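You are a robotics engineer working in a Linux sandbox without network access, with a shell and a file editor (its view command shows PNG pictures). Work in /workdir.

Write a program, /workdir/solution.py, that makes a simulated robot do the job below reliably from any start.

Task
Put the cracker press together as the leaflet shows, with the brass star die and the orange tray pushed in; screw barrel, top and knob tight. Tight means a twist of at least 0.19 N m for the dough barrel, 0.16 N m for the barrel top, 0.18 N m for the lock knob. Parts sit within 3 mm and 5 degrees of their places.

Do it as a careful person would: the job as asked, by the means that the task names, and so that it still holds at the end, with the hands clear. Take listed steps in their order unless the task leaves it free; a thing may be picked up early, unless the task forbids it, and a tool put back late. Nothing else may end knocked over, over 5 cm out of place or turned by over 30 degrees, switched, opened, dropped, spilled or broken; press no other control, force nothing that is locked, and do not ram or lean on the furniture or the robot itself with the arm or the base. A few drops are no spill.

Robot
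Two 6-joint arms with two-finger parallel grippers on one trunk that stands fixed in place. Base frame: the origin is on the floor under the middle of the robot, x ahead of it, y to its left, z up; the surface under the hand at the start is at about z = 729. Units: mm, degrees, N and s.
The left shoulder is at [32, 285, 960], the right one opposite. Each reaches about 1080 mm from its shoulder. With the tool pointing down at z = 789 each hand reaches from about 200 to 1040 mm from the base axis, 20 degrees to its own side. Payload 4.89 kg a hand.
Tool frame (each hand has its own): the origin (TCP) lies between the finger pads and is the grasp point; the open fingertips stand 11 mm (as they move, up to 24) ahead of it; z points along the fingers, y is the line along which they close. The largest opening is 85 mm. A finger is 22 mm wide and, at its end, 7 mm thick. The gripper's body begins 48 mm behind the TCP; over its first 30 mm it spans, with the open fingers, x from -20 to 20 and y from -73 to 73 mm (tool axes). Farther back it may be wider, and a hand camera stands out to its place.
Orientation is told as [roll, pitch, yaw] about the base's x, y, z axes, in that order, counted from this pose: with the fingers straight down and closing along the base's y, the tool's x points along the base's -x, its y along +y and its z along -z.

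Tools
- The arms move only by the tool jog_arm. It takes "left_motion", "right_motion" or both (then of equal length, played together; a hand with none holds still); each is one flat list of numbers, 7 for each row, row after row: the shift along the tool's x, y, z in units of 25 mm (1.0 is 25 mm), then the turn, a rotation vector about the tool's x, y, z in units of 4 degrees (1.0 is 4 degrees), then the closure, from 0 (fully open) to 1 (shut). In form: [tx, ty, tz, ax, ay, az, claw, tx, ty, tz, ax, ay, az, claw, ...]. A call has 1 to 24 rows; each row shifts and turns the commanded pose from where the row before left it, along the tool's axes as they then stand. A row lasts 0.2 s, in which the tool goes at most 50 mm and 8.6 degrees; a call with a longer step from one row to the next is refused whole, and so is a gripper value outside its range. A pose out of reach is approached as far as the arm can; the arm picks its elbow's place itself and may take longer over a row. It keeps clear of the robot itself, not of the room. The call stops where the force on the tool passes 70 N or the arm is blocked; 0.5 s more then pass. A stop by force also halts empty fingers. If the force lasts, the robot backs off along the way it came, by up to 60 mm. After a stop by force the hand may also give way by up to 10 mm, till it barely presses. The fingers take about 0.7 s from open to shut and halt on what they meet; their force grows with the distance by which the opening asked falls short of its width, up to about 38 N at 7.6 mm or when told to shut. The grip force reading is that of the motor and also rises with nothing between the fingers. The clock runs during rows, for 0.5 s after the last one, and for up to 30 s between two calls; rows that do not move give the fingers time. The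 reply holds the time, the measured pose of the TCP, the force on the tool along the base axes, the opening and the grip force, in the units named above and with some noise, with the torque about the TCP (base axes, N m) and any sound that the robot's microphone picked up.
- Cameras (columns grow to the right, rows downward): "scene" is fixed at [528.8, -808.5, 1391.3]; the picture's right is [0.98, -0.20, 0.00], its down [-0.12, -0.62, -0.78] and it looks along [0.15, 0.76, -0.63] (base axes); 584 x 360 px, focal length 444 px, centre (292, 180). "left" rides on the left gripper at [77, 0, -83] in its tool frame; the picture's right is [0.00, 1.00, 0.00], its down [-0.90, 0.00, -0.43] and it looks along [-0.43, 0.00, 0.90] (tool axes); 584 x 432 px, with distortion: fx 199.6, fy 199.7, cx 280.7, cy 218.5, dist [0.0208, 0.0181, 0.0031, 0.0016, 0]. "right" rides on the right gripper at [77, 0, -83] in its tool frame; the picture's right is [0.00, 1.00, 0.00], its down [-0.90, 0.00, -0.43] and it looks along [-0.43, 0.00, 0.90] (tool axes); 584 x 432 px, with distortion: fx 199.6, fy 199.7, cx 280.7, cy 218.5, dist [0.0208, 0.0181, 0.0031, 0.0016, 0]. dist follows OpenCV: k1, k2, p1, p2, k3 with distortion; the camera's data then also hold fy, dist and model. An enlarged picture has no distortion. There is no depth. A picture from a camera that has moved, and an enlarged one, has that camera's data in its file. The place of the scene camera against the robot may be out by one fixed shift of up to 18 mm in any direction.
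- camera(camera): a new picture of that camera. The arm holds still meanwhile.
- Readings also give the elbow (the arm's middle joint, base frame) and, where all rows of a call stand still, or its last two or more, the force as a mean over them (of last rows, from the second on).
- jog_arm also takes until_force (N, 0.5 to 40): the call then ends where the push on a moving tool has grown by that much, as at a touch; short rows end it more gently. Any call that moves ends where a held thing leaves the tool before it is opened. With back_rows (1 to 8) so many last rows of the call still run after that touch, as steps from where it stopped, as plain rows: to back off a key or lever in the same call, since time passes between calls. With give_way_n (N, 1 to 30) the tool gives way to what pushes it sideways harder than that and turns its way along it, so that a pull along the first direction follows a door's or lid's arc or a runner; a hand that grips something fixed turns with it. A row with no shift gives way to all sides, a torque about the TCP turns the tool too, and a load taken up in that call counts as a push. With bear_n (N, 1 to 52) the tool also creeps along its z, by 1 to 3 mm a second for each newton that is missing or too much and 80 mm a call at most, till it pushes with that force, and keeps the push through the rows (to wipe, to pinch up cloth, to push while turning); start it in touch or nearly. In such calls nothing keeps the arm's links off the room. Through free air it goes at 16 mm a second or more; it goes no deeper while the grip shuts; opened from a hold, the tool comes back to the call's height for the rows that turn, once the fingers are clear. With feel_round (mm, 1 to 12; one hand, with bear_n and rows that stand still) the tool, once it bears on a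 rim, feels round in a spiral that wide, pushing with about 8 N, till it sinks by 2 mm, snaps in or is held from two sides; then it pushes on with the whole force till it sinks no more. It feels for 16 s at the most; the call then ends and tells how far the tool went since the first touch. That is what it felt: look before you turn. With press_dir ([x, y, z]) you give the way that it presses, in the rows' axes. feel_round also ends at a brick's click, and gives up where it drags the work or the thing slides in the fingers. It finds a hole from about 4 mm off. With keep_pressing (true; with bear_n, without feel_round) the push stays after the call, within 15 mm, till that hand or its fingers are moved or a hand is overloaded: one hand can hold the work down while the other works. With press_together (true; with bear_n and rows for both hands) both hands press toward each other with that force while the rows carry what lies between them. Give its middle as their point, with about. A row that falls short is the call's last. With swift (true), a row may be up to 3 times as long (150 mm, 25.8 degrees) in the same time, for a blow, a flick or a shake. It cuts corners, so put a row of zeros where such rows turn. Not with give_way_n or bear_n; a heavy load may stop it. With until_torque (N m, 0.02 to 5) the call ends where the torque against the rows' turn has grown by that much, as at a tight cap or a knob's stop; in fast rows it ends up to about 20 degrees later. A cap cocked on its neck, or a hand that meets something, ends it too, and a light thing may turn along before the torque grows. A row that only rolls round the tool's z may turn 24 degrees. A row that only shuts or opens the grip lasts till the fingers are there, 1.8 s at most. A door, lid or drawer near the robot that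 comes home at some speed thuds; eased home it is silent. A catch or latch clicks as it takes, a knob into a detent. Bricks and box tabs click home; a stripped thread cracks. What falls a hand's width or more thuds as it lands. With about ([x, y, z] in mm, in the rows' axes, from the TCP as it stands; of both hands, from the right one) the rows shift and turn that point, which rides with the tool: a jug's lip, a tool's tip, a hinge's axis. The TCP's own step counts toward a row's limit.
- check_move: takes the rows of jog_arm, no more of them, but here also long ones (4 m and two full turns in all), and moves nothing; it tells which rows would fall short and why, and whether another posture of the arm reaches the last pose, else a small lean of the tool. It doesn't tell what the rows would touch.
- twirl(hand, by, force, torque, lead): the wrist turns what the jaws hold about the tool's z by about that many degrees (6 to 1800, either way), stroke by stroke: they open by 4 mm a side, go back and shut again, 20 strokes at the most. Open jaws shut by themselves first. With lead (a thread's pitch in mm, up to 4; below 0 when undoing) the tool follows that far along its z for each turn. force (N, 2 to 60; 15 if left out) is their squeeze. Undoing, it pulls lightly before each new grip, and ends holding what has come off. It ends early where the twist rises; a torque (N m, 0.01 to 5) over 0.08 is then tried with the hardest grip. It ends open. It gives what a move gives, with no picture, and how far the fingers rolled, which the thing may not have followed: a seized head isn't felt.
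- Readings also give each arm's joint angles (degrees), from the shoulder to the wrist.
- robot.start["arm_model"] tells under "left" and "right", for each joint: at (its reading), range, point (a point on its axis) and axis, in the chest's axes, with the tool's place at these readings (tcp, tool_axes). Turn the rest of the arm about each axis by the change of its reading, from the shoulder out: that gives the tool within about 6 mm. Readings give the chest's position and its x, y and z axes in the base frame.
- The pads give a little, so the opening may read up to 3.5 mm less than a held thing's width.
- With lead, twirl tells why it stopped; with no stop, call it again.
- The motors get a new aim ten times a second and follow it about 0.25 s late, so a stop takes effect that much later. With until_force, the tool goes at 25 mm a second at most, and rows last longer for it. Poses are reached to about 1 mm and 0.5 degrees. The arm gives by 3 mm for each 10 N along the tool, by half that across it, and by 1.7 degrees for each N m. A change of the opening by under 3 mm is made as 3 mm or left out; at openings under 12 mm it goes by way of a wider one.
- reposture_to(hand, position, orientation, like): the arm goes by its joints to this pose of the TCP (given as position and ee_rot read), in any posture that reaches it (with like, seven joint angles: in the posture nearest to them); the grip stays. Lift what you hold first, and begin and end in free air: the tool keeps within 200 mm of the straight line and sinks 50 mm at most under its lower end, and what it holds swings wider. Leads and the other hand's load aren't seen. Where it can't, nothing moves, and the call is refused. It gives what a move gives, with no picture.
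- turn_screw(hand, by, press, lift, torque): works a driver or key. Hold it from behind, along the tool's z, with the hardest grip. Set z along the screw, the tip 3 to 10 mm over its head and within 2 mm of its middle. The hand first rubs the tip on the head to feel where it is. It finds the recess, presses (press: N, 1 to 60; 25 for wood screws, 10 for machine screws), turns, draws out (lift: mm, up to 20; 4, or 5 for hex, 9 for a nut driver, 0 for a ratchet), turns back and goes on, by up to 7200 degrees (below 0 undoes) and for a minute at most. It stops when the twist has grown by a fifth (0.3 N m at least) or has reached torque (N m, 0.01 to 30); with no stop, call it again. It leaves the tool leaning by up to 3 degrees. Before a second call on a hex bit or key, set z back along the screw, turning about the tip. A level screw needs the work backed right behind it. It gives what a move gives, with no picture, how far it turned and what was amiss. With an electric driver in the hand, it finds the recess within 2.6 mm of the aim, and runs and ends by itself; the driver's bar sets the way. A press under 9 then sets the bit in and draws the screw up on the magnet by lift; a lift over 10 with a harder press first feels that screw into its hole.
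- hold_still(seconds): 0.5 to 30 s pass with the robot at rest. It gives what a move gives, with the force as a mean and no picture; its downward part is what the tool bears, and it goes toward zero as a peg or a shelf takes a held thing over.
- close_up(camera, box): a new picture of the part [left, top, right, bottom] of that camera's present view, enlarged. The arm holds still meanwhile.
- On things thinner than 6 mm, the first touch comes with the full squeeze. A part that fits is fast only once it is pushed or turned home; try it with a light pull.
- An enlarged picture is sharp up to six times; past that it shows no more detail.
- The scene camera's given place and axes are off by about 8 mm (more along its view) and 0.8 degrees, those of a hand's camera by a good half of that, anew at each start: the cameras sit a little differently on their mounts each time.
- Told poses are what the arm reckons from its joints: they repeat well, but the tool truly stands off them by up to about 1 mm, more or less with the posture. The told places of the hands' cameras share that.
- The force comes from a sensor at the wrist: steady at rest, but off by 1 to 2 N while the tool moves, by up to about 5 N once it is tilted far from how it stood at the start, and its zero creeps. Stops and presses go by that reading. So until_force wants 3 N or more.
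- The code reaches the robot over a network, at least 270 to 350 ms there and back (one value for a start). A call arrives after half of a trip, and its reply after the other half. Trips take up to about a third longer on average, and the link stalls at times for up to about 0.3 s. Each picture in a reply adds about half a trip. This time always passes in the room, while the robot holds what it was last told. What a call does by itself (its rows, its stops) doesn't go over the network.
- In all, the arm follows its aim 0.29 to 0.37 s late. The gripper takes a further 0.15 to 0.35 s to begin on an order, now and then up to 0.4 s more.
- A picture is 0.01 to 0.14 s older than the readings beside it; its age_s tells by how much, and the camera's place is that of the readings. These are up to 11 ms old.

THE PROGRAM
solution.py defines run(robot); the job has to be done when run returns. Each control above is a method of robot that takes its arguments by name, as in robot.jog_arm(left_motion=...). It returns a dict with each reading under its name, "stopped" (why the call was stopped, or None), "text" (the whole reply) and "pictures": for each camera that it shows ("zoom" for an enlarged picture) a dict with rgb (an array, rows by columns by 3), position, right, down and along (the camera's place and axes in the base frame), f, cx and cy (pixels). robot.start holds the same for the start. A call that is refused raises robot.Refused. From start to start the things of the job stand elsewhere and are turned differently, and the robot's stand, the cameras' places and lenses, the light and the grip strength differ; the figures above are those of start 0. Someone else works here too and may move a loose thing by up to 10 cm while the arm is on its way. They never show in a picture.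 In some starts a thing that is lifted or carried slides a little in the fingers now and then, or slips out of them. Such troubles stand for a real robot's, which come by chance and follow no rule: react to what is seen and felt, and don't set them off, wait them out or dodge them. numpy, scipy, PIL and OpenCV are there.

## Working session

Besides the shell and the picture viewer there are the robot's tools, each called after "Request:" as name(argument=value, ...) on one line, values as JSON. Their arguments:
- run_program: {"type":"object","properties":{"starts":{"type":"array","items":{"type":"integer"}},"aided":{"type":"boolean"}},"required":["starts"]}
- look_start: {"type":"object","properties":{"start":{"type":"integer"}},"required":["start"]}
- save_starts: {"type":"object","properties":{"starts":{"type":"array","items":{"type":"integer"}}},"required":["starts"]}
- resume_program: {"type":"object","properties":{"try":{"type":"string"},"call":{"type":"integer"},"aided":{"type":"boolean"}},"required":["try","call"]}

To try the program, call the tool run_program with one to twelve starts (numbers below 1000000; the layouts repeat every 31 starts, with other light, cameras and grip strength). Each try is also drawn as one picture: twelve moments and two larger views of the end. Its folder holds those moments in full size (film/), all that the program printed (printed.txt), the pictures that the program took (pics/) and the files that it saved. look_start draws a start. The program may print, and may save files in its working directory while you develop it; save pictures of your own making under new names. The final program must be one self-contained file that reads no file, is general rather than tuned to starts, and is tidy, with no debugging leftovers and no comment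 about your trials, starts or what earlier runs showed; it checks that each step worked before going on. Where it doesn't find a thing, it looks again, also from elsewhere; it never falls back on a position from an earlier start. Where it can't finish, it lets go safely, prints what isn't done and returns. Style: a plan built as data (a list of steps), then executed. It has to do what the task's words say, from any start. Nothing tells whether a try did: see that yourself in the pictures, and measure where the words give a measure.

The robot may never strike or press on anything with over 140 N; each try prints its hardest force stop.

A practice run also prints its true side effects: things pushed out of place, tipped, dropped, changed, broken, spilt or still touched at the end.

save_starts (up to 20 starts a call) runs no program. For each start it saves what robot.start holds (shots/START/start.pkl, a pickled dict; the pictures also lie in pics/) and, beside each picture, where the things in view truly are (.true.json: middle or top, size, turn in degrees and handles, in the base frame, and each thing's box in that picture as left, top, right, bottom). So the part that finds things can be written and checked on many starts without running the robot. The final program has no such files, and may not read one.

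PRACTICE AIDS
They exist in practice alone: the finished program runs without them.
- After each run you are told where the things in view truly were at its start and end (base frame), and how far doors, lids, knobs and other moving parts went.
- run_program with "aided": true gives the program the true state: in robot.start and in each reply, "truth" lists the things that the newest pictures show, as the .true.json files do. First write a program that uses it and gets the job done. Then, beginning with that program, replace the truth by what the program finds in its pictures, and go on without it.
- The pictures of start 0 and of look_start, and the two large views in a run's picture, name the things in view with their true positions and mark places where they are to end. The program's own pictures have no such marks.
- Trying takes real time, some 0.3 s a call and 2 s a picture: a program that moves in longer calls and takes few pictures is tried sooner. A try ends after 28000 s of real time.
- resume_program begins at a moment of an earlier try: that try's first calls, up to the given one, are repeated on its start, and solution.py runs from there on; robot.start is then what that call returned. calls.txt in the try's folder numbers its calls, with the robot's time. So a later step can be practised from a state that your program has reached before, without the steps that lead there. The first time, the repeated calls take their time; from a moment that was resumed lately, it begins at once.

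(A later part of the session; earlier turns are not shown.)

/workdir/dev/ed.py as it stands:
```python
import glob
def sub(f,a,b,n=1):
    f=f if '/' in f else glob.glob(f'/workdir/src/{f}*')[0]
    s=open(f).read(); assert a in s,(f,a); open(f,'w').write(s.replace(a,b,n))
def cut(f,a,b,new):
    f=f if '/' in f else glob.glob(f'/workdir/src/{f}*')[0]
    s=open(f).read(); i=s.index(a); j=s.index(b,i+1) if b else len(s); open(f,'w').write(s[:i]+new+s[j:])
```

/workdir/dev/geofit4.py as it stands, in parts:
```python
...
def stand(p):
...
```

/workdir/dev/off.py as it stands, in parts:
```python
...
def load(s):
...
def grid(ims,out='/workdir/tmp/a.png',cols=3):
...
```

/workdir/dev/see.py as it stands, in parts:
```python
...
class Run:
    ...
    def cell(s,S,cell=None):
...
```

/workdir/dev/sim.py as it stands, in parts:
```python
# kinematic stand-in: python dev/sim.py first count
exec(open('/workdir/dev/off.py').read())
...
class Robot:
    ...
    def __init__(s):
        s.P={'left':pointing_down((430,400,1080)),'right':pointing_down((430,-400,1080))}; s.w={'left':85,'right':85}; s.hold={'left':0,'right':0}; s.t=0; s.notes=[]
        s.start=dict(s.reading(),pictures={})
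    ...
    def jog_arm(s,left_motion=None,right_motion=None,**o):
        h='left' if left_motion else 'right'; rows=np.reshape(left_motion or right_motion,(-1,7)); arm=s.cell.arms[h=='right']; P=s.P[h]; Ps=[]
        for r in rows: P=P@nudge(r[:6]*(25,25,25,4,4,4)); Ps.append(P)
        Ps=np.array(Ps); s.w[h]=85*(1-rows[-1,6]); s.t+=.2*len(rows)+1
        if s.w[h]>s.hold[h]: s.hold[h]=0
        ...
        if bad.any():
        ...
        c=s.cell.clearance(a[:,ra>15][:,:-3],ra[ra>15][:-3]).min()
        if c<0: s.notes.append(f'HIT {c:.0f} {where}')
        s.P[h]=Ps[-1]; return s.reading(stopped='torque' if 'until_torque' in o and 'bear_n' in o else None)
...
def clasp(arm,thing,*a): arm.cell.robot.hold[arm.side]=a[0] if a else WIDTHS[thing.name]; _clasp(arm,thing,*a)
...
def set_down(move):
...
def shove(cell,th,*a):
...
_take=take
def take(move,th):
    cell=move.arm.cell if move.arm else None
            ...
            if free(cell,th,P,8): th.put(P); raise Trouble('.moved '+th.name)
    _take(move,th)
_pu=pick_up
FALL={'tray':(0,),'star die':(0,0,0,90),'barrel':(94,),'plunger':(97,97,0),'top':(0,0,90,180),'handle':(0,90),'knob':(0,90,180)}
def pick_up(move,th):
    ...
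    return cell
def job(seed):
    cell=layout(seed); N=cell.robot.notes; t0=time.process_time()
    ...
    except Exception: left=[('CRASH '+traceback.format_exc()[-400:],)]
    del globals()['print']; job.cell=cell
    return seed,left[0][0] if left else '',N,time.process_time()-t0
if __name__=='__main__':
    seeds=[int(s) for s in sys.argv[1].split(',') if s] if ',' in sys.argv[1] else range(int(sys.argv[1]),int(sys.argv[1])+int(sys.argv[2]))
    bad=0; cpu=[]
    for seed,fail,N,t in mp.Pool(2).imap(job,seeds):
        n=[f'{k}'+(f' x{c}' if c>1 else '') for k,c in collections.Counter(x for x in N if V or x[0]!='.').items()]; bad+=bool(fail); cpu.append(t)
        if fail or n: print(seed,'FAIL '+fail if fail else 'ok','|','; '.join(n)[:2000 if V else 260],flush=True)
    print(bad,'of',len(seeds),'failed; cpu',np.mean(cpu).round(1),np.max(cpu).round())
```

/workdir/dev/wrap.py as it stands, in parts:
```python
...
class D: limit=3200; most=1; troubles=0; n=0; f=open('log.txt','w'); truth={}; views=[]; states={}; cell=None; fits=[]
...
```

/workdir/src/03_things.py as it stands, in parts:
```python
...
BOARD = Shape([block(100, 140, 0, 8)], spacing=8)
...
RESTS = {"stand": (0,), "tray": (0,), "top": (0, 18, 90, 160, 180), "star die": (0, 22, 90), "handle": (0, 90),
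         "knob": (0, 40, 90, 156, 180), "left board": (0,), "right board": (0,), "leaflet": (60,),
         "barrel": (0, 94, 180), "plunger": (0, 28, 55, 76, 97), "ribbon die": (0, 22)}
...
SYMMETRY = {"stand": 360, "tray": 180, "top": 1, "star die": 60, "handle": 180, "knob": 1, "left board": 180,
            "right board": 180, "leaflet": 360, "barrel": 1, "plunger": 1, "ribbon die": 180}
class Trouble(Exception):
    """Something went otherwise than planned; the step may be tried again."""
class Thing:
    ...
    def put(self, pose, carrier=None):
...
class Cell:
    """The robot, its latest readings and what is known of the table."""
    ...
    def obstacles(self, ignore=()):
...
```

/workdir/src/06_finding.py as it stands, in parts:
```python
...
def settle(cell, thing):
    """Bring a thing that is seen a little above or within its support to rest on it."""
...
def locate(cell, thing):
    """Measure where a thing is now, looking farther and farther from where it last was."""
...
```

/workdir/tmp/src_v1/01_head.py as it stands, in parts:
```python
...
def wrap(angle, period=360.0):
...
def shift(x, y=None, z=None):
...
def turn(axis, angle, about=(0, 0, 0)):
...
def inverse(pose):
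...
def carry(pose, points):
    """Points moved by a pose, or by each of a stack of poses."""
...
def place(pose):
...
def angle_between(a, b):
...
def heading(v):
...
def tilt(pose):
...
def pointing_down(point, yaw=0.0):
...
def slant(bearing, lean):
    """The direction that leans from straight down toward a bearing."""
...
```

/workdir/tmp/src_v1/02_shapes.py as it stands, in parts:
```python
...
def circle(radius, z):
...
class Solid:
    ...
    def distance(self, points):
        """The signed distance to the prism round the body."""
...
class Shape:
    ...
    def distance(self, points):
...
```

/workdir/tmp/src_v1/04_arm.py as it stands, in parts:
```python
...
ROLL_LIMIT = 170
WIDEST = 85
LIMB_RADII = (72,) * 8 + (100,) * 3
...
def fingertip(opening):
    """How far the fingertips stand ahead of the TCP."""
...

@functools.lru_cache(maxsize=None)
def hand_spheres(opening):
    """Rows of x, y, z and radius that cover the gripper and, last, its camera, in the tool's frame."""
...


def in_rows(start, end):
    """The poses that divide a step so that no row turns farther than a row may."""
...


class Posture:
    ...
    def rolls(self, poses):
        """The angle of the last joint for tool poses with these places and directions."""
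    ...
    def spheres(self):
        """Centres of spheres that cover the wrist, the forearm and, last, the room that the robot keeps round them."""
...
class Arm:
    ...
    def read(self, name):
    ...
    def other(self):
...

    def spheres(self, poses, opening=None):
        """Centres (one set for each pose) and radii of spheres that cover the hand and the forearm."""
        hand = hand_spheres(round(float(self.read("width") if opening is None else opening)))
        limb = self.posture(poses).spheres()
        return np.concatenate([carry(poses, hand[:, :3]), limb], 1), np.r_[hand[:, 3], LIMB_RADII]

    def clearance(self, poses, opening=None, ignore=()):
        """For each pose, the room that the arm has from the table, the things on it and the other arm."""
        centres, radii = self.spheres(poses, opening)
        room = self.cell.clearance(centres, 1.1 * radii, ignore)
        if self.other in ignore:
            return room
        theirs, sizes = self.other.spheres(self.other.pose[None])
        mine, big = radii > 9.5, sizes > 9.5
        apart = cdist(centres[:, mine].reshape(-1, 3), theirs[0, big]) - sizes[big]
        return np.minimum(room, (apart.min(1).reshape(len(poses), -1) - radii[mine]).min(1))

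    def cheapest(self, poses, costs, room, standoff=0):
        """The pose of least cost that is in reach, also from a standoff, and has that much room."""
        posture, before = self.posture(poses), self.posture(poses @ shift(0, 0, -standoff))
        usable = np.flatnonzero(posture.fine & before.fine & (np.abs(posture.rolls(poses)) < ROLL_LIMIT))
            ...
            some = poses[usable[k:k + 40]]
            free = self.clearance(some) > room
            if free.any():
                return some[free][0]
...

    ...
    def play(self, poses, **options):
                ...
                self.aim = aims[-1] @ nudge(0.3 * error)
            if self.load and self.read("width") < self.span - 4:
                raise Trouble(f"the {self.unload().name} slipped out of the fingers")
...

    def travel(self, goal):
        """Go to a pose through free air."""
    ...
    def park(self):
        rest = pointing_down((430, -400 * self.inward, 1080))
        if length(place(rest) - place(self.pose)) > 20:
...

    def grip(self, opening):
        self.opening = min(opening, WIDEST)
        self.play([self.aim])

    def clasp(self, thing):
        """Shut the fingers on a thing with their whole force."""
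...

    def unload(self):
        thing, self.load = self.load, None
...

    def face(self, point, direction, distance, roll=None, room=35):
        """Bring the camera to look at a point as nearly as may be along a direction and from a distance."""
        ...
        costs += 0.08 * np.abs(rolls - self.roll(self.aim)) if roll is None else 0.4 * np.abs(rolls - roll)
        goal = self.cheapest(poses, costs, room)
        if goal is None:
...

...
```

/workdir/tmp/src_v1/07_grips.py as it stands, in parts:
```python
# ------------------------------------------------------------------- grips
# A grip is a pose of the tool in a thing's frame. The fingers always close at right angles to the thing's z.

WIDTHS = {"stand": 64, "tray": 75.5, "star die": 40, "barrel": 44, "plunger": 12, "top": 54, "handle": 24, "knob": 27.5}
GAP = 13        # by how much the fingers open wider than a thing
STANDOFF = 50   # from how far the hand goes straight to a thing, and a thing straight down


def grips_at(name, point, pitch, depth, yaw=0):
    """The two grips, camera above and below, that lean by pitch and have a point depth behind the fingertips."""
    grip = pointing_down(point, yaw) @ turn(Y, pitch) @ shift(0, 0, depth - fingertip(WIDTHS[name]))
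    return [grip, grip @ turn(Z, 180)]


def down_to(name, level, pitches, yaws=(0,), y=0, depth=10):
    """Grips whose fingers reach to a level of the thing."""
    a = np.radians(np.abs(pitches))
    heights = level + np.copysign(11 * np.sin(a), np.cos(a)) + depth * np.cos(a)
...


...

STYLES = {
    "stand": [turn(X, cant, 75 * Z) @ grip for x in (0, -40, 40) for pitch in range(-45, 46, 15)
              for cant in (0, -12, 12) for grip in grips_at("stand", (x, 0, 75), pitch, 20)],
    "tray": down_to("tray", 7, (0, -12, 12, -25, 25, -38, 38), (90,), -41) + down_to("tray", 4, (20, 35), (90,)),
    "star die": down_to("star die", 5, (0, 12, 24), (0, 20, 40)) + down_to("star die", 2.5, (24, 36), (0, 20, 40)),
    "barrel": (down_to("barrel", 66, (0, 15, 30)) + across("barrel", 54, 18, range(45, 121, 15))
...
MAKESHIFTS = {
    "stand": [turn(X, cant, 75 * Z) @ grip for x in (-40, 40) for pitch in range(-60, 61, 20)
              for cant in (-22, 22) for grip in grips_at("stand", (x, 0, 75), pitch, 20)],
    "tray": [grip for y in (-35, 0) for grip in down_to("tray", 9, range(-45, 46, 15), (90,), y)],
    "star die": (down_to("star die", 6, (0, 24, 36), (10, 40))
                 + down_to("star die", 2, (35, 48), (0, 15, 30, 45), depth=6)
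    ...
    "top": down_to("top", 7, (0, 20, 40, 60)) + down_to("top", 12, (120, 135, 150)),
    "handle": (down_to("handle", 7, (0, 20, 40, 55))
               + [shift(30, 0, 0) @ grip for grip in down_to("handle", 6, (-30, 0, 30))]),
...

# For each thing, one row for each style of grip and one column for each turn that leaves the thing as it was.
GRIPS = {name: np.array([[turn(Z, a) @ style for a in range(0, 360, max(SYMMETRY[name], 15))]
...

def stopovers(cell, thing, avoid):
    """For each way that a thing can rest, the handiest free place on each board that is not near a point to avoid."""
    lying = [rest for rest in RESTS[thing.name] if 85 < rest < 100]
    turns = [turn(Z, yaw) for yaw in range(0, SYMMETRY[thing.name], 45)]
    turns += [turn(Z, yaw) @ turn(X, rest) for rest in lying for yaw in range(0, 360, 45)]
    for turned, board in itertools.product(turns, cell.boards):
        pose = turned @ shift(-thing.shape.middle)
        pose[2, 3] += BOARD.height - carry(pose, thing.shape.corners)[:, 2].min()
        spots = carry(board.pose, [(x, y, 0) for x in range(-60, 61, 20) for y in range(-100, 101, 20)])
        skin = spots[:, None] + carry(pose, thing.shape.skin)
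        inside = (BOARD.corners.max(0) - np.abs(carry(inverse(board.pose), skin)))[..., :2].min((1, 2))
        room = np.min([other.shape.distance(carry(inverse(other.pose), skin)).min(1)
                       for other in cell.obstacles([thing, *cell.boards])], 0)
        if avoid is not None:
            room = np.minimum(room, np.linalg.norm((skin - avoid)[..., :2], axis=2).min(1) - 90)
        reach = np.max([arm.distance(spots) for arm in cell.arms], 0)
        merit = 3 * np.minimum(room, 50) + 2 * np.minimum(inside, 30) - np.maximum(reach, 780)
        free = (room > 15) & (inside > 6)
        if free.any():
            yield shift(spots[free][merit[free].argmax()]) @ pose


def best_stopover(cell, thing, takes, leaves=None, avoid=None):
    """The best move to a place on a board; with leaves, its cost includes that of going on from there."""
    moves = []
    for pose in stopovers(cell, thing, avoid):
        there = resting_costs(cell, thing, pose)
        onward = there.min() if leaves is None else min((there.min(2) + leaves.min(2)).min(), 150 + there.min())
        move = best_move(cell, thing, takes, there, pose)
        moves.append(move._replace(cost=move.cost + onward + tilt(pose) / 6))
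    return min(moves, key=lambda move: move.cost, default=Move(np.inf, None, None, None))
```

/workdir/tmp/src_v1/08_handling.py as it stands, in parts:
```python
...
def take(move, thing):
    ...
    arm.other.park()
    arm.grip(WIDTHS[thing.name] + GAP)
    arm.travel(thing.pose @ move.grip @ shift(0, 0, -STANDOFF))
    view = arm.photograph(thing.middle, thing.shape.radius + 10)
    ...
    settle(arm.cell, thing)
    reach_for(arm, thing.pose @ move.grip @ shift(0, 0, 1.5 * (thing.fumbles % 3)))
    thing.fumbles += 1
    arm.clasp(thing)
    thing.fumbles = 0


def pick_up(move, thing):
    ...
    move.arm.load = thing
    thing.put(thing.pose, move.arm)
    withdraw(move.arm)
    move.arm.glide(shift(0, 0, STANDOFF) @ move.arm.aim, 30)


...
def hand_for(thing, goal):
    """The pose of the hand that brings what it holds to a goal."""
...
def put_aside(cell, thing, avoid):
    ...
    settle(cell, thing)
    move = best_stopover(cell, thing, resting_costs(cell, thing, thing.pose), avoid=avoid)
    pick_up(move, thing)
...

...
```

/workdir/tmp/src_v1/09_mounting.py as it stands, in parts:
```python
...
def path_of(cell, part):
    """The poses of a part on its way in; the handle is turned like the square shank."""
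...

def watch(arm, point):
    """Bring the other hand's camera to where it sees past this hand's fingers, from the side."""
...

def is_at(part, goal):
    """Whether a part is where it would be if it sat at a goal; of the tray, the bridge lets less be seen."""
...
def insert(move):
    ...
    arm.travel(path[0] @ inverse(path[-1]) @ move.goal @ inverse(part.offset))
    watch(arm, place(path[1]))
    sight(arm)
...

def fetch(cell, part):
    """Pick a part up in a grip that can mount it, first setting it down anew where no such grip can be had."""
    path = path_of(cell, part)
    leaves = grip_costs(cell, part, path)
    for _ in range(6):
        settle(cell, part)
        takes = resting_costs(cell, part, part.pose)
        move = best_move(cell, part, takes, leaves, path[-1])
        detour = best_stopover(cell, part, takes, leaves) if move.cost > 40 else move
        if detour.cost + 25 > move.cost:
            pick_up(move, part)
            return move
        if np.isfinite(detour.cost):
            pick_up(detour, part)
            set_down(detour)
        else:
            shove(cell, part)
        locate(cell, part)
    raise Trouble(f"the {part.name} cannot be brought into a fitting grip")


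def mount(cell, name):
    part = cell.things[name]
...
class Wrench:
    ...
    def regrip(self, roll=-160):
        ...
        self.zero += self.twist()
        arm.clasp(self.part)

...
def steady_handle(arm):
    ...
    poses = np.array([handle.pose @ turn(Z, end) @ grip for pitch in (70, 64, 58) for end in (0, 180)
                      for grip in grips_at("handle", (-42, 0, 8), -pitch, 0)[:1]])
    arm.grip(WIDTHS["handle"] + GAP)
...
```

```bash
cd /workdir && cat > tmp/e.py <<'E'
exec(open('/workdir/dev/ed.py').read())
sub('04','pointing_down((430, -400 * self.inward, 1080))','pointing_down((430, -335 * self.inward, 1080))')
sub('dev/sim.py','''    del globals()['print']; job.cell=cell
''','''    del globals()['print']; job.cell=cell
    if left: draw(cell,seed,left[0][0]); pickle.dump(dict(table=cell.table,wall=cell.left_wall,edge=cell.edge,things={n:(t.pose,t.carrier is cell.stand) for n,t in cell.things.items()}),open(f'/workdir/tmp/sim/{seed}.pkl','wb'))
''')
sub('dev/sim.py','''def job(seed):''','''def stuck(seed):
    robot=Robot(); cell=robot.cell=Cell(robot); D=pickle.load(open(f'/workdir/tmp/sim/{seed}.pkl','rb')); cell.table,cell.left_wall,cell.edge,cell.rng=D['table'],D['wall'],D['edge'],np.random.default_rng(0)
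    for n,(p,c) in D['things'].items(): cell.things[n].put(p,cell.stand if c else None)
    return cell
def draw(cell,seed,title):
    im=np.full((230,320,3),210,np.uint8); c=(cell.boards[0].middle+cell.boards[1].middle)/2; px=lambda p:np.int32(np.c_[160-(p[:,1]-c[1])/2.8,125-(p[:,0]-c[0])/2.8]*8)
    C={'stand':(40,120,40),'tray':(0,140,255),'top':(0,0,220),'star die':(0,200,200),'handle':(40,70,140),'knob':(0,0,0),'leaflet':(255,255,255),'barrel':(150,120,120),'plunger':(255,200,200),'ribbon die':(130,130,130)}
    for t in sorted(cell.things.values(),key=lambda t:(t.shape is not BOARD,t is not cell.stand)):
        for s in t.shape.solids:
            h=cv2.convexHull(px(carry(t.pose,s.corners))); cv2.fillConvexPoly(im,h,C.get(t.name,(120,170,200)),16,3); cv2.polylines(im,[h],True,(0,0,0),1,16,3)
    for a in cell.arms: cv2.circle(im,tuple(int(v) for v in px(a.base[None])[0]),int(900/2.8*8),(255,0,0),1,16,3)
    cv2.putText(im,f'{seed} {title}',(3,224),0,.45,(0,0,0)); cv2.imwrite(f'/workdir/tmp/sim/{seed}.png',im)
def job(seed):''')
sub('dev/sim.py','''    bad=0; cpu=[]''','''    bad=[]; cpu=[]''')
sub('dev/sim.py','''bad+=bool(fail)''','''bad+=[seed]*bool(fail)''')
sub('dev/sim.py','''    print(bad,'of',''','''    if bad: grid([cv2.imread(f'/workdir/tmp/sim/{s}.png')[...,::-1] for s in bad[:16]],cols=4)
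    print(len(bad),'of',''')
sub('dev/sim.py',"[:2000 if V else 260]","[:2000 if V else 150]")
E
python tmp/e.py; mkdir -p tmp/sim; time python dev/sim.py 19,27,30,32,35,40,47,49,54,57,60,62,63,76,80,6,17,18,33
```

```text
19 FAIL slide the tray in | shove ('tray', 6, 918, (48, 'plunger')); shove ('tray', 6, 920, (49, 'plunger')); shove ('tray', 6, 919, (46, 'plunger')); shove ('tray', 6, 921, (47,
27 ok | HIT -38 look_round.park.travel; HIT -0 take.take.grip; HIT -0 look_round.park.travel x9; the left arm finds no free way; HIT -0 free_hands.park.travel
30 ok | HIT -43 look_round.park.travel; HIT -4 look_round.face.travel x8; the tray cannot be brought into a fitting grip x3; HIT -5 free_hands.park.travel x4;
32 FAIL slide the tray in | the tray cannot be brought into a fitting grip x2
35 FAIL put the handle on the shank | shove ('handle', 21, 972, (0, 'right board')) x8; there is no way to get at the handle x8
40 FAIL set the knob on the stud | shove ('knob', 91, 941, (33, 'right board')) x6; there is no way to get at the knob x6
47 ok | shove ('tray', 6, 934, (0, 'left board')) x2; shove ('tray', 6, 936, (0, 'left board')); shove ('tray', 6, 935, (0, 'left board')); shove ('tray', 6, 
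49 FAIL slide the tray in | ARMS insert.slide_in.glide x7; the left arm fell short of its aim x7
54 FAIL slide the tray in | HIT -44 look_round.park.travel; HIT -5 look_round.face.travel x8; shove ('tray', 0, 813, (35, 'plunger')); shove ('tray', 0, 812, (31, 'plunger')); sh
57 FAIL lay the star die in the ring | shove ('star die', 90, 814, (0, 'left board')) x7; there is no way to get at the star die x7
60 ok | HIT -44 look_round.park.travel; HIT -5 look_round.face.travel x3; HIT -5 look_round.park.travel x3; HIT -6 look_round.park.travel x8; HIT -6 take.park
62 FAIL put the handle on the shank | shove ('handle', 17, 935, (0, 'right board')); shove ('handle', 15, 939, (0, 'right board')) x8; there is no way to get at the handle x8
63 FAIL slide the tray in | HIT -33 look_round.park.travel; the tray cannot be brought into a fitting grip x2
76 FAIL slide the tray in | there is no place for the stand within reach x8
80 FAIL put the handle on the shank | HIT -44 look_round.park.travel; HIT -5 look_round.face.travel x4; HIT -6 free_hands.park.travel; HIT -6 look_round.park.travel x5; HIT -6 take.park.tr
6 FAIL set the barrel on the ring | the left arm finds no free way; the right arm finds no free way x7
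17 ok | the left arm finds no free way
18 ok | the right arm finds no free way; the left arm finds no free way
12 of 19 failed; cpu 12.5 22.0
real	2m1.973s
user	3m57.855s
sys	0m0.942s
```

View /workdir/tmp/a.png

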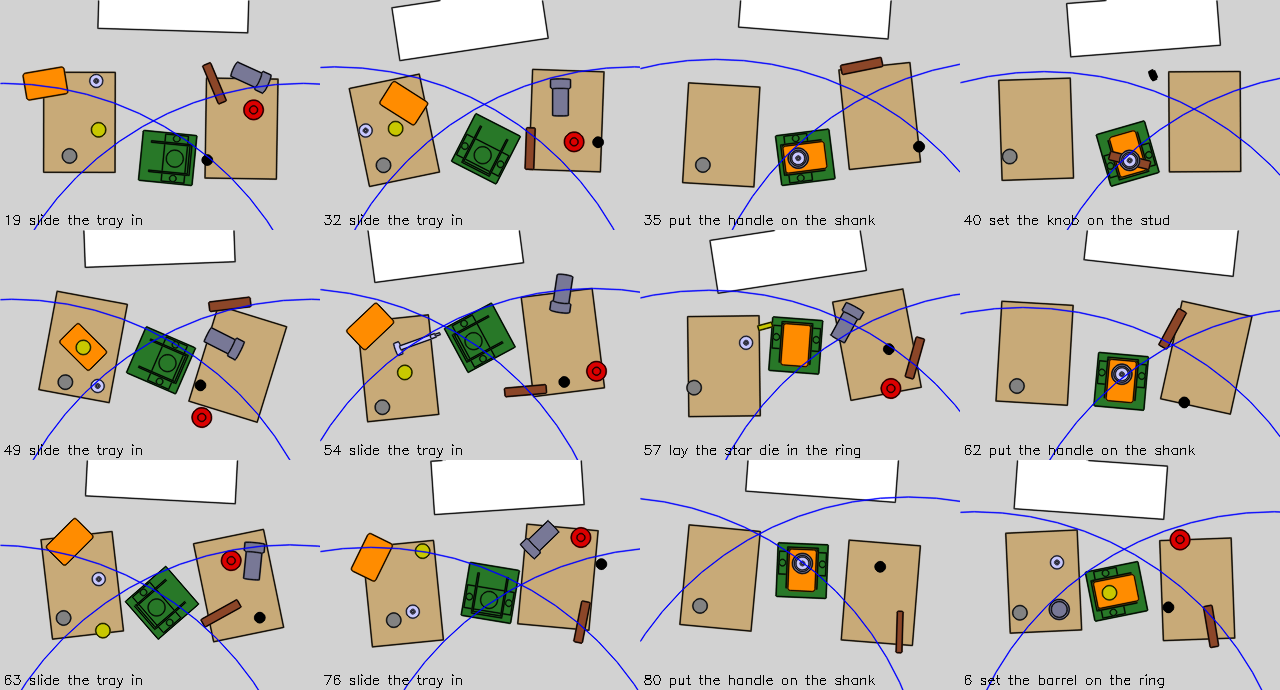

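```bash
cd /workdir && cat > tmp/e.py <<'E'
exec(open('/workdir/dev/ed.py').read())
# ---- arm
sub('04','''@functools.lru_cache(maxsize=None)
def hand_spheres''','def hand_spheres')
sub('04','''def in_rows(start, end):''','''HANDS = np.array([hand_spheres(opening) for opening in range(WIDEST + 1)])


def in_rows(start, end):''')
cut('04','    def spheres(self, poses, opening=None):','    def cheapest(','''    def spheres(self, poses, opening=None):
        """Centres (one set for each pose) and radii of spheres that cover the hand and the forearm."""
        hands = HANDS[np.clip(np.round(self.read("width") if opening is None else opening), 0, WIDEST).astype(int)]
        limb = self.posture(poses).spheres()
        return np.concatenate([carry(poses, hands[..., :3]), limb], 1), np.r_[HANDS[0, :, 3], LIMB_RADII]

    def clearance(self, poses, opening=None, ignore=()):
        """For each pose, the room that the arm has from the table, the things on it and the other arm."""
        centres, radii = self.spheres(poses, opening)
        room = self.cell.clearance(centres, 1.1 * radii, ignore)
        return room if self.other in ignore else np.minimum(room, self.apart(poses, self.other.pose[None]))

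    def apart(self, poses, others):
        """For each pose, how near the arm comes to the other arm in any of some poses."""
        (mine, radii), (theirs, _) = self.spheres(poses), self.other.spheres(others)
        big = radii > 9.5
        gaps = cdist(mine[:, big].reshape(-1, 3), theirs[:, big].reshape(-1, 3)) - np.tile(radii[big], len(others))
        return (gaps.min(1).reshape(len(poses), -1) - radii[big]).min(1)

''')
sub('04','''    def cheapest(self, poses, costs, room, standoff=0):
        """The pose of least cost that is in reach, also from a standoff, and has that much room."""''','''    def cheapest(self, poses, costs, room, standoff=0, claimed=None):
        """The cheapest pose in reach, also from a standoff, that has room, also from the other arm's claimed poses."""''')
sub('04','''            free = self.clearance(some) > room
''','''            free = (self.clearance(some) > room) & (claimed is None or self.apart(some, claimed) > room / 2)
''')
sub('04','roll=None, room=35):','roll=None, room=35, claimed=None):')
sub('04','goal = self.cheapest(poses, costs, room)','goal = self.cheapest(poses, costs, room, 0, claimed)')
sub('04','self.opening = min(opening, WIDEST)\n','self.opening = np.clip(opening, 0, WIDEST)\n')
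sub('04','self.read("width") < self.span - 4:','self.read("width") < max(self.span - 4, 0.4 * self.span):')
cut('04','    def clasp(self, thing):','    def unload(','''    def clasp(self, thing, width, excess=0):
        """Shut the fingers with their whole force on a thing that has a width, or up to an excess more."""
        self.grip(width - 9)
        if not width - 3.5 < self.read("width") < width + 2.5 + excess:
            raise Trouble(f"the fingers did not close squarely on the {thing.name}")
        self.span = min(self.read("width"), width)

''')
sub('09','arm.clasp(self.part)','arm.clasp(self.part, WIDTHS[self.part.name])')
cut('09','def watch(arm, point):','def is_at(','''def watch(arm, path):
    """Bring the other hand's camera to where it sees past this hand's fingers and is out of the way of its path."""
    point, hands = place(path[1]), np.array([hand_for(arm.load, pose) for pose in path])
    bearings = arm.other.bearing(point) + arm.other.inward * np.arange(-20, 51, 10)
    awkward = np.abs(np.abs(wrap(bearings - heading(arm.pose[:3, 1]), 180)) - 40)
    bearing = bearings[np.argmin(awkward + arm.cell.chance.uniform(0, 15, len(bearings)))]
    claimed = np.concatenate([hands, (hands[:-1] + hands[1:]) / 2])
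    arm.other.face(point, slant(bearing, 65), 290, room=50, claimed=claimed)


''')
sub('09','watch(arm, place(path[1]))','watch(arm, path)')
# ---- grips
cut('07','# A grip is a pose','def down_to(','''# A grip is a pose of the tool in a thing's frame.

WIDTHS = {"stand": 64, "tray": 75.5, "star die": 40, "barrel": 44, "plunger": 12, "top": 54, "handle": 24, "knob": 27.5}
THICKNESSES = {"tray": 2.7, "star die": 13, "top": 16, "handle": 16, "knob": 17}
GAP = 13        # by how much the fingers open wider than a thing, or twice that if they come askew
STANDOFF = 50   # from how far the hand goes straight to a thing, and a thing straight down
LEANING = 42    # the tilt at which a thing that stood on its edge is set down, so that it sinks flat


def grips_at(width, point, pitch, depth, yaw=0):
    """The two grips, camera above and below, that lean by pitch and have a point depth behind the fingertips."""
    grip = pointing_down(point, yaw) @ turn(Y, pitch) @ shift(0, 0, depth - fingertip(width))
    return [grip, grip @ turn(Z, 180)]


''')
cut('07','def down_to(','STYLES = {','''def down_to(name, level, pitches, yaws=(0,), at=(0, 0), depth=10, widths=WIDTHS):
    """Grips whose fingers reach to a level of the thing."""
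    a = np.radians(np.abs(pitches))
    heights = level + np.copysign(11 * np.sin(a), np.cos(a)) + depth * np.cos(a)
    return [grip for pitch, z in zip(pitches, heights) for yaw in yaws
            for grip in grips_at(widths[name], (*at, z), pitch, depth, yaw)]


def across(name, level, beyond, pitches):
    """Grips whose fingers cross the thing's axis at a level and reach that far beyond it."""
    return [grip for pitch, a in zip(pitches, np.radians(pitches))
            for grip in grips_at(WIDTHS[name], (0, 0, level), pitch, (beyond - 11 * abs(np.cos(a))) / np.sin(a))]


def edgewise(name, level, pitches, x=0):
    """Grips on both faces of a thing that stands on its edge, whose fingers reach to a level above its axis."""
    return [shift(THICKNESSES[name] / 2 * Z) @ turn(X, -90) @ grip
            for grip in down_to(name, level, pitches, at=(x, 0), widths=THICKNESSES)]


def on_bridge(places, pitches, cants):
    return [turn(X, cant, 75 * Z) @ grip for x, pitch, cant in itertools.product(places, pitches, cants)
            for grip in grips_at(WIDTHS["stand"], (x, 0, 75), pitch, 20)]


''')
cut('07','''    "stand": [turn(X, cant, 75 * Z) @ grip for x in (0, -40''','''    "tray"''','''    "stand": on_bridge((0, -40, 40), range(-45, 46, 15), (0, -12, 12)),
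''')
cut('07','''    "stand": [turn(X, cant, 75 * Z) @ grip for x in (-40''','''    "tray"''','''    "stand": on_bridge((-40, 40), range(-60, 61, 20), (-22, 22)),
''')
sub('07','(90,), -41)','(90,), (0, -41))')
sub('07','(90,), y)]','(90,), (0, y))]')
cut('07','''    "handle": (down_to("handle", 7''','''    "knob"''','''    "handle": down_to("handle", 7, (0, 20, 40, 55)) + down_to("handle", 6, (-30, 0, 30), at=(30, 0)),
''')
cut('07','# For each thing, one row','def stopovers(','''# Grips across a thickness, by which a thing is only taken to a better place.
PINCHES = {
    "tray": [grip for yaw, at in [(0, (0, 56.6))] + [(90, (36.4, y)) for y in (-30, 0, 30)]
             for grip in down_to("tray", 7, range(-45, 46, 15), (yaw,), at, widths=THICKNESSES)],
    "star die": [turn(Z, yaw) @ grip for yaw in (0, 20, 40) for grip in edgewise("star die", 3, (0,))],
    "top": edgewise("top", 13.5, (0,)),
    "handle": [grip for x in (0, -30, 30) for grip in edgewise("handle", 0, range(-45, 46, 15), x)],
    "knob": edgewise("knob", -5, (0,)),
}

# For each thing, one row for each style of grip and one column for each turn that leaves the thing as it was.
GRIPS = {name: np.array([[turn(Z, a) @ style for a in range(0, 360, max(SYMMETRY[name], 15))]
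                         for style in STYLES[name] + MAKESHIFTS[name] + PINCHES.get(name, [])]) for name in STYLES}
PINCHING = {name: np.arange(len(GRIPS[name])) >= len(STYLES[name] + MAKESHIFTS[name]) for name in STYLES}

# How the tool may stand to a grip: square, or askew where nothing else reaches a thing.
SQUARE = np.eye(4)
SKEWS = [SQUARE] + [turn(carry(turn(Y, a), X), 22, 15 * Z) for a in range(0, 360, 45)]

Move = collections.namedtuple("Move", "cost arm grip skew width goal", defaults=(None,) * 5)


def widths_of(thing):
    """The width that each style of grip finds."""
    return np.where(PINCHING[thing.name], THICKNESSES.get(thing.name, 0), WIDTHS[thing.name])


def gap_for(skew):
    return GAP if skew is SQUARE else 2 * GAP


def grip_costs(cell, thing, path, ignore=(), skew=SQUARE):
    """For each arm and grip, the cost of holding a thing along a path and of taking or leaving it at the path's end."""
    styles, turns = GRIPS[thing.name].shape[:2]
    grips, widths = GRIPS[thing.name].reshape(-1, 4, 4) @ skew, widths_of(thing).repeat(turns)
    stages = [(pose @ grips, widths) for pose in reversed(path)]
    stages += [(path[-1] @ grips @ shift(0, 0, -back), widths + gap_for(skew)) for back in (0, STANDOFF)]
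    costs = np.tile((np.degrees(np.arccos(np.clip(-stages[0][0][:, 2, 2], -1, 1))) / 15) ** 2, (2, 1))
    if skew is not SQUARE:
        centres, radii = cell.driver.spheres(grips, widths + gap_for(skew))
        costs += np.where((thing.shape.distance(centres) - radii).min(1) > 1.5, 40, np.inf)
    for arm, cost in zip(cell.arms, costs):
        for poses, _ in stages:
            posture = arm.posture(poses)
            fine = posture.fine & (posture.stretch < 0.98) & (np.abs(posture.rolls(poses)) < ROLL_LIMIT - 8)
            cost += np.where(fine, posture.strain / len(stages), np.inf)
        for poses, openings in stages:
            usable = np.isfinite(cost)
            if usable.any():
                room = arm.clearance(poses[usable], openings[usable], [thing, arm.other, *ignore])
                cost[usable] += np.where(room > 1.2, 8 / (np.abs(room) + 1), np.inf)
    costs = costs.reshape(2, styles, turns)
    costs[:, len(STYLES[thing.name]):] += 20
    return costs


def resting_costs(cell, thing, pose, ignore=(), skew=SQUARE):
    """The costs of the grips that take a thing straight up from a pose, or set it straight down there."""
    return grip_costs(cell, thing, [shift(0, 0, STANDOFF) @ pose, pose], ignore, skew)


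def taking_costs(cell, thing, pose, ignore=()):
    """The resting costs with further columns for the skews."""
    return np.concatenate([resting_costs(cell, thing, pose, ignore, skew) for skew in SKEWS], 2)


def best_move(cell, thing, takes, leaves, goal):
    """The cheapest way to take a thing and leave it at a goal, from the costs of the grips at both ends."""
    total = takes.min(2) + leaves.min(2)
    side, style = np.unravel_index(total.argmin(), total.shape)
    grips, leave = GRIPS[thing.name][style], leaves[side, style].argmin()
    skew, take = divmod(takes[side, style].argmin(), len(grips))
    return Move(total.min(), cell.arms[side], grips[take], SKEWS[skew], widths_of(thing)[style],
                goal @ grips[leave] @ inverse(grips[take]))


''')
cut('07','def stopovers(',None,'''def stopovers(cell, thing, avoid):
    """For each way to set a thing down, the handiest free place on each board that is not near a point to avoid."""
    tilts = [rest for rest in RESTS[thing.name] if 85 < rest < 100]
    tilts += [LEANING] * (thing.name in PINCHES and 60 < tilt(thing.pose) < 120)
    turns = [turn(Z, yaw) for yaw in range(0, SYMMETRY[thing.name], 30)]
    turns += [turn(Z, yaw) @ turn(X, angle) for angle in tilts for yaw in range(0, 360, 45)]
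    others = np.vstack([carry(other.pose, other.shape.points[::4]) for other in cell.obstacles([thing, *cell.boards])])
    for turned, board in itertools.product(turns, cell.boards):
        pose = turned @ shift(-thing.shape.middle)
        pose[2, 3] += BOARD.height - carry(pose, thing.shape.corners)[:, 2].min()
        spots = carry(board.pose, [(x, y, 0) for x in range(-60, 61, 20) for y in range(-100, 101, 20)])
        skin = spots[:, None] + carry(pose, thing.shape.skin)
        inside = (BOARD.corners.max(0) - np.abs(carry(inverse(board.pose), skin)))[..., :2].min((1, 2))
        near = others[BOARD.distance(carry(inverse(board.pose), others) * (1, 1, 0)) < 45]
        room = thing.shape.distance(carry(inverse(pose), near - spots[:, None])).min(1, initial=50)
        if avoid is not None:
            room = np.minimum(room, np.linalg.norm((skin - avoid)[..., :2], axis=2).min(1) - 90)
        reach = np.max([arm.distance(spots) for arm in cell.arms], 0)
        merit = 3 * room + 2 * np.minimum(inside, 30) - np.maximum(reach, 780)
        free = (room > 15) & (inside > 6)
        if free.any():
            yield shift(spots[free][merit[free].argmax()]) @ pose


def best_stopover(cell, thing, takes, leaves=None, avoid=None):
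    """The best move to a place on a board; with leaves, its cost includes that of going on from there."""
    moves = [Move(np.inf)]
    for pose in stopovers(cell, thing, avoid) if np.isfinite(takes).any() else ():
        there = resting_costs(cell, thing, pose)
        onward = there.min() if leaves is None else min((there.min(2) + leaves.min(2)).min(), 150 + there.min())
        move = best_move(cell, thing, takes, there, pose)
        onward = 30 if np.isclose(tilt(pose), LEANING) else onward + tilt(pose) / 6
        moves.append(move._replace(cost=move.cost + onward))
    return min(moves, key=lambda move: move.cost)
''')
sub('09','grips_at("handle", (-42, 0, 8)','grips_at(WIDTHS["handle"], (-42, 0, 8)')
# ---- handling
sub('08','''    arm.grip(WIDTHS[thing.name] + GAP)
    arm.travel(thing.pose @ move.grip @ shift(0, 0, -STANDOFF))''','''    arm.grip(move.width + gap_for(move.skew))
    arm.travel(thing.pose @ move.grip @ move.skew @ shift(0, 0, -STANDOFF))''')
sub('08','''thing.pose @ move.grip @ shift(0, 0, 1.5 *''','''thing.pose @ move.grip @ move.skew @ shift(0, 0, 1.5 *''')
sub('08','arm.clasp(thing)','arm.clasp(thing, move.width, gap_for(move.skew) - GAP)')
sub('08','''    thing.put(thing.pose, move.arm)
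''','''    thing.put(thing.pose @ move.grip @ move.skew @ inverse(move.grip), move.arm)
''')
sub('08','best_stopover(cell, thing, resting_costs(cell, thing, thing.pose), avoid=avoid)','best_stopover(cell, thing, taking_costs(cell, thing, thing.pose), avoid=avoid)')
cut('09','def fetch(','def mount(','''def fetch(cell, part):
    """Pick a part up in a grip that can mount it, first setting it down anew where no such grip can be had."""
    path = path_of(cell, part)
    for _ in range(6):
        settle(cell, part)
        leaves = grip_costs(cell, part, path)
        leaves[:, PINCHING[part.name]] = np.inf
        move = best_move(cell, part, resting_costs(cell, part, part.pose), leaves, path[-1])
        detour = best_stopover(cell, part, taking_costs(cell, part, part.pose), leaves) if move.cost > 40 else move
        if detour.cost + 25 > move.cost:
            pick_up(move, part)
            return move
        if np.isfinite(detour.cost):
            pick_up(detour, part)
            set_down(detour)
        else:
            shove(cell, part)
        locate(cell, part)
    raise Trouble(f"the {part.name} cannot be brought into a fitting grip")


''')
sub('dev/sim.py',"if c<0: s.notes","if c<0 and a[...,1].max()+80<s.cell.left_wall: s.notes")
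sub('dev/sim.py',"pointing_down((430,400,1080)),'right':pointing_down((430,-400,1080))","pointing_down((430,335,1080)),'right':pointing_down((430,-335,1080))")
sub('dev/sim.py',"    _take(move,th)\n","    _take(move,th); cell.robot.notes.append(f'.take {th.name} {move.arm.side[0]}{move.cost:.0f}'+' skew'*(move.skew is not SQUARE)+' pinch'*int(move.width!=WIDTHS[th.name])) if move.cost>40 else 0\n")
E
python tmp/e.py; time V=1 python dev/sim.py 19,27,30,32,35,40,47,49,54,57,62,63,76,80,6,17,18,33 | sed 's/\.moved [a-z ]*[x0-9]*; //g' | cut -c1-250
```

```text
19 ok | .take tray l53 pinch; .down tray; .take barrel r57; .down barrel; .moved knob
27 ok | the left arm finds no free way; .down barrel; .take plunger l112 skew; .down plunger x2; .slip plunger 97; .take plunger r69
30 ok | .take tray l156 x25; .down tray x23; the tray cannot be brought into a fitting grip x3; .slip tray 0 x2; the left arm finds no free way; .down barrel; .slip plunger 0; .slip handle 90 x2; .take handle r229 pinch x4; .down handle x2; .slip han
32 FAIL slide the tray in | .take tray l156 x18; .down tray x14; .slip tray 0 x5; the tray cannot be brought into a fitting grip x2; .take tray l157
35 FAIL put the handle on the shank | shove ('handle', 21, 972, (0, 'right board')) x8; there is no way to get at the handle x8
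40 ok | .take barrel r48; .down barrel; .slip plunger 97; .take plunger l74; .slip plunger 0; .slip knob 90; .take knob l116 skew; .down knob
47 ok | .take tray l54 pinch; .slip tray 0 x2; .take tray l55 pinch; .slip star die 0; .moved plunger
49 ok | .down plunger; .take handle r120 skew; .down handle
54 ok | .take tray r65 pinch; .down tray; .take barrel r43; .slip barrel 94; .take plunger l181; .down plunger x2; .take plunger l73; .slip plunger 97; .take plunger l80 skew
57 ok | .slip star die 90; .take star die l131 skew pinch; .down star die; .slip barrel 94; .slip handle 0
62 ok | .slip tray 0; .take handle r65 skew; .slip handle 90 x2; .take handle r272 skew pinch; .down handle x3; .take handle r229 pinch x4; .slip handle 0; .slip knob 90; .take knob r66
63 FAIL slide the tray in | .down knob; .take tray l160 x2; .down tray x23; .take tray l157 x23; the tray cannot be brought into a fitting grip x2; .slip tray 0 x2
76 FAIL slide the tray in | there is no place for the stand within reach x8
80 ok | .slip tray 0; .slip handle 90 x2; .take handle r229 pinch; .down handle x3; .take handle l229 pinch x4; .slip handle 0; .slip knob 0; .moved knob
6 FAIL set the barrel on the ring | .slip tray 0; the left arm finds no free way; .down barrel; the right arm finds no free way x7
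17 ok | .slip tray 0; the left arm finds no free way; .slip knob 180; .take knob r146; .down knob; .take knob r67
18 FAIL put the handle on the shank | .take tray l62 pinch; .down tray; .slip barrel 94; the left arm finds no free way; .down barrel; .take plunger r124 skew; .down plunger; .slip handle 90 x4; .take handle r229 pinch x14; .down handle x11; .moved h
33 ok | .slip top 180; .take top l60; .down top; .moved knob
6 of 18 failed; cpu 15.4 33.0
real	2m23.517s
user	4m37.084s
sys	0m1.595s
```

```bash
cd /workdir && cat > dev/q7.py <<'E'
__name__='x'; exec(open('/workdir/dev/sim.py').read())
cell=stuck(18); h=cell.things['handle']; P=PINCHING['handle']
for L in (42,48,52):
  LEANING=L
  for pose in stopovers(cell,h,None):
    if np.isclose(tilt(pose),L) and abs(wrap(heading(pose[:3,0]),180))>80 and pose[1,3]<cell.stand.pose[1,3]:
        g=(pose@GRIPS['handle'][P][6:8]).reshape(-1,4,4); a=cell.arms[1]; po=a.posture(g)
        print(L,round(heading(pose[:3,0])),resting_costs(cell,h,pose)[:,P].min(),g[:,2,2],po.fine,po.rolls(g),a.clearance(g,29,[h]),a.clearance(g,16,[h]))
def why(cell,th,path,arm):
    g=GRIPS[th.name][:len(STYLES[th.name])].reshape(-1,4,4); out=collections.Counter()
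    for x in g:
        H=np.array([p@x for p in path]); po=arm.posture(H); c=arm.clearance(H,WIDTHS[th.name],[th,arm.other])
        if c.min()>1.2: print('  ',arm.side,round(angle_between(H[0,:3,2],-Z)),po.fine.all(),po.stretch.max().round(2),po.rolls(H)[[0,-1]].round(),end=';')
    print()
for s in 32,63,76:
    cell=stuck(s); t=cell.things['tray']; print(s,cell.stand.middle,heading(cell.stand.pose[:3,0]),grip_costs(cell,t,path_of(cell,t)).min((1,2)))
    for a in cell.arms[:1+(s==76)]: why(cell,t,path_of(cell,t),a)
E
python dev/q7.py
```

```text
42 90 inf [-0.67  0.67 -0.67  0.67] [ True False  True False] [-86.39  88.09  93.61 -91.91] [  -3.07 -243.3    -3.07 -243.3 ] [   1.31 -243.3     1.31 -243.3 ]
42 -90 inf [-0.67  0.67 -0.67  0.67] [ True False  True False] [ 91.91 -93.61 -88.09  86.39] [ -10.1  -310.79  -10.1  -310.79] [  -4.46 -310.79   -4.46 -310.79]
48 90 inf [-0.74  0.74 -0.74  0.74] [ True False  True False] [-86.16  87.83  93.84 -92.17] [  -1.09 -265.15   -1.09 -265.15] [   2.75 -265.15    2.75 -265.15]
48 -90 inf [-0.74  0.74 -0.74  0.74] [ True False  True False] [ 92.17 -93.84 -87.83  86.16] [  -3.06 -322.79   -3.06 -322.79] [   1.88 -322.79    1.88 -322.79]
52 90 inf [-0.79  0.79 -0.79  0.79] [ True False  True False] [-86.05  87.66  93.95 -92.34] [   0.28 -278.4     0.28 -278.4 ] [   3.75 -278.4     3.75 -278.4 ]
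52 -90 inf [-0.79  0.79 -0.79  0.79] [ True False  True False] [ 92.34 -93.95 -87.66  86.05] [   0.28 -329.21    0.28 -329.21] [   3.75 -329.21    3.75 -329.21]
32 [730.55  -4.24 771.38] 62.96768299089796 [ inf 7.73]
   left 0 False 1.04 [-176. -176.];   left 0 False 1.04 [4. 4.];   left 12 False 1.11 [-177. -176.];   left 12 False 1.11 [3. 4.];   left 25 False 1.18 [-177. -177.];   left 25 False 1.18 [3. 3.];   left 38 False 1.25 [-177. -177.];   left 38 False 1.25 [3. 3.];
63 [797.55 -61.9  778.58] 40.99237483821365 [ inf 7.26]
   left 0 False 1.14 [-159. -156.];   left 0 False 1.14 [21. 24.];   left 12 False 1.21 [-160. -158.];   left 12 False 1.21 [20. 22.];   left 25 False 1.28 [-163. -161.];   left 25 False 1.28 [17. 19.];   left 38 False 1.35 [-165. -164.];   left 38 False 1.35 [15. 16.];
76 [832.64  86.2  783.01] 80.5560529833238 [inf inf]
   left 0 False 1.1 [176. 175.];   left 0 False 1.1 [-4. -5.];   left 12 False 1.16 [176. 176.];   left 12 False 1.16 [-4. -4.];   left 25 False 1.24 [-3. -4.];
   right 0 False 1.16 [-150. -147.];   right 0 False 1.16 [30. 33.];   right 12 False 1.21 [-152. -149.];   right 12 False 1.21 [28. 31.];   right 25 False 1.27 [25. 27.];
```

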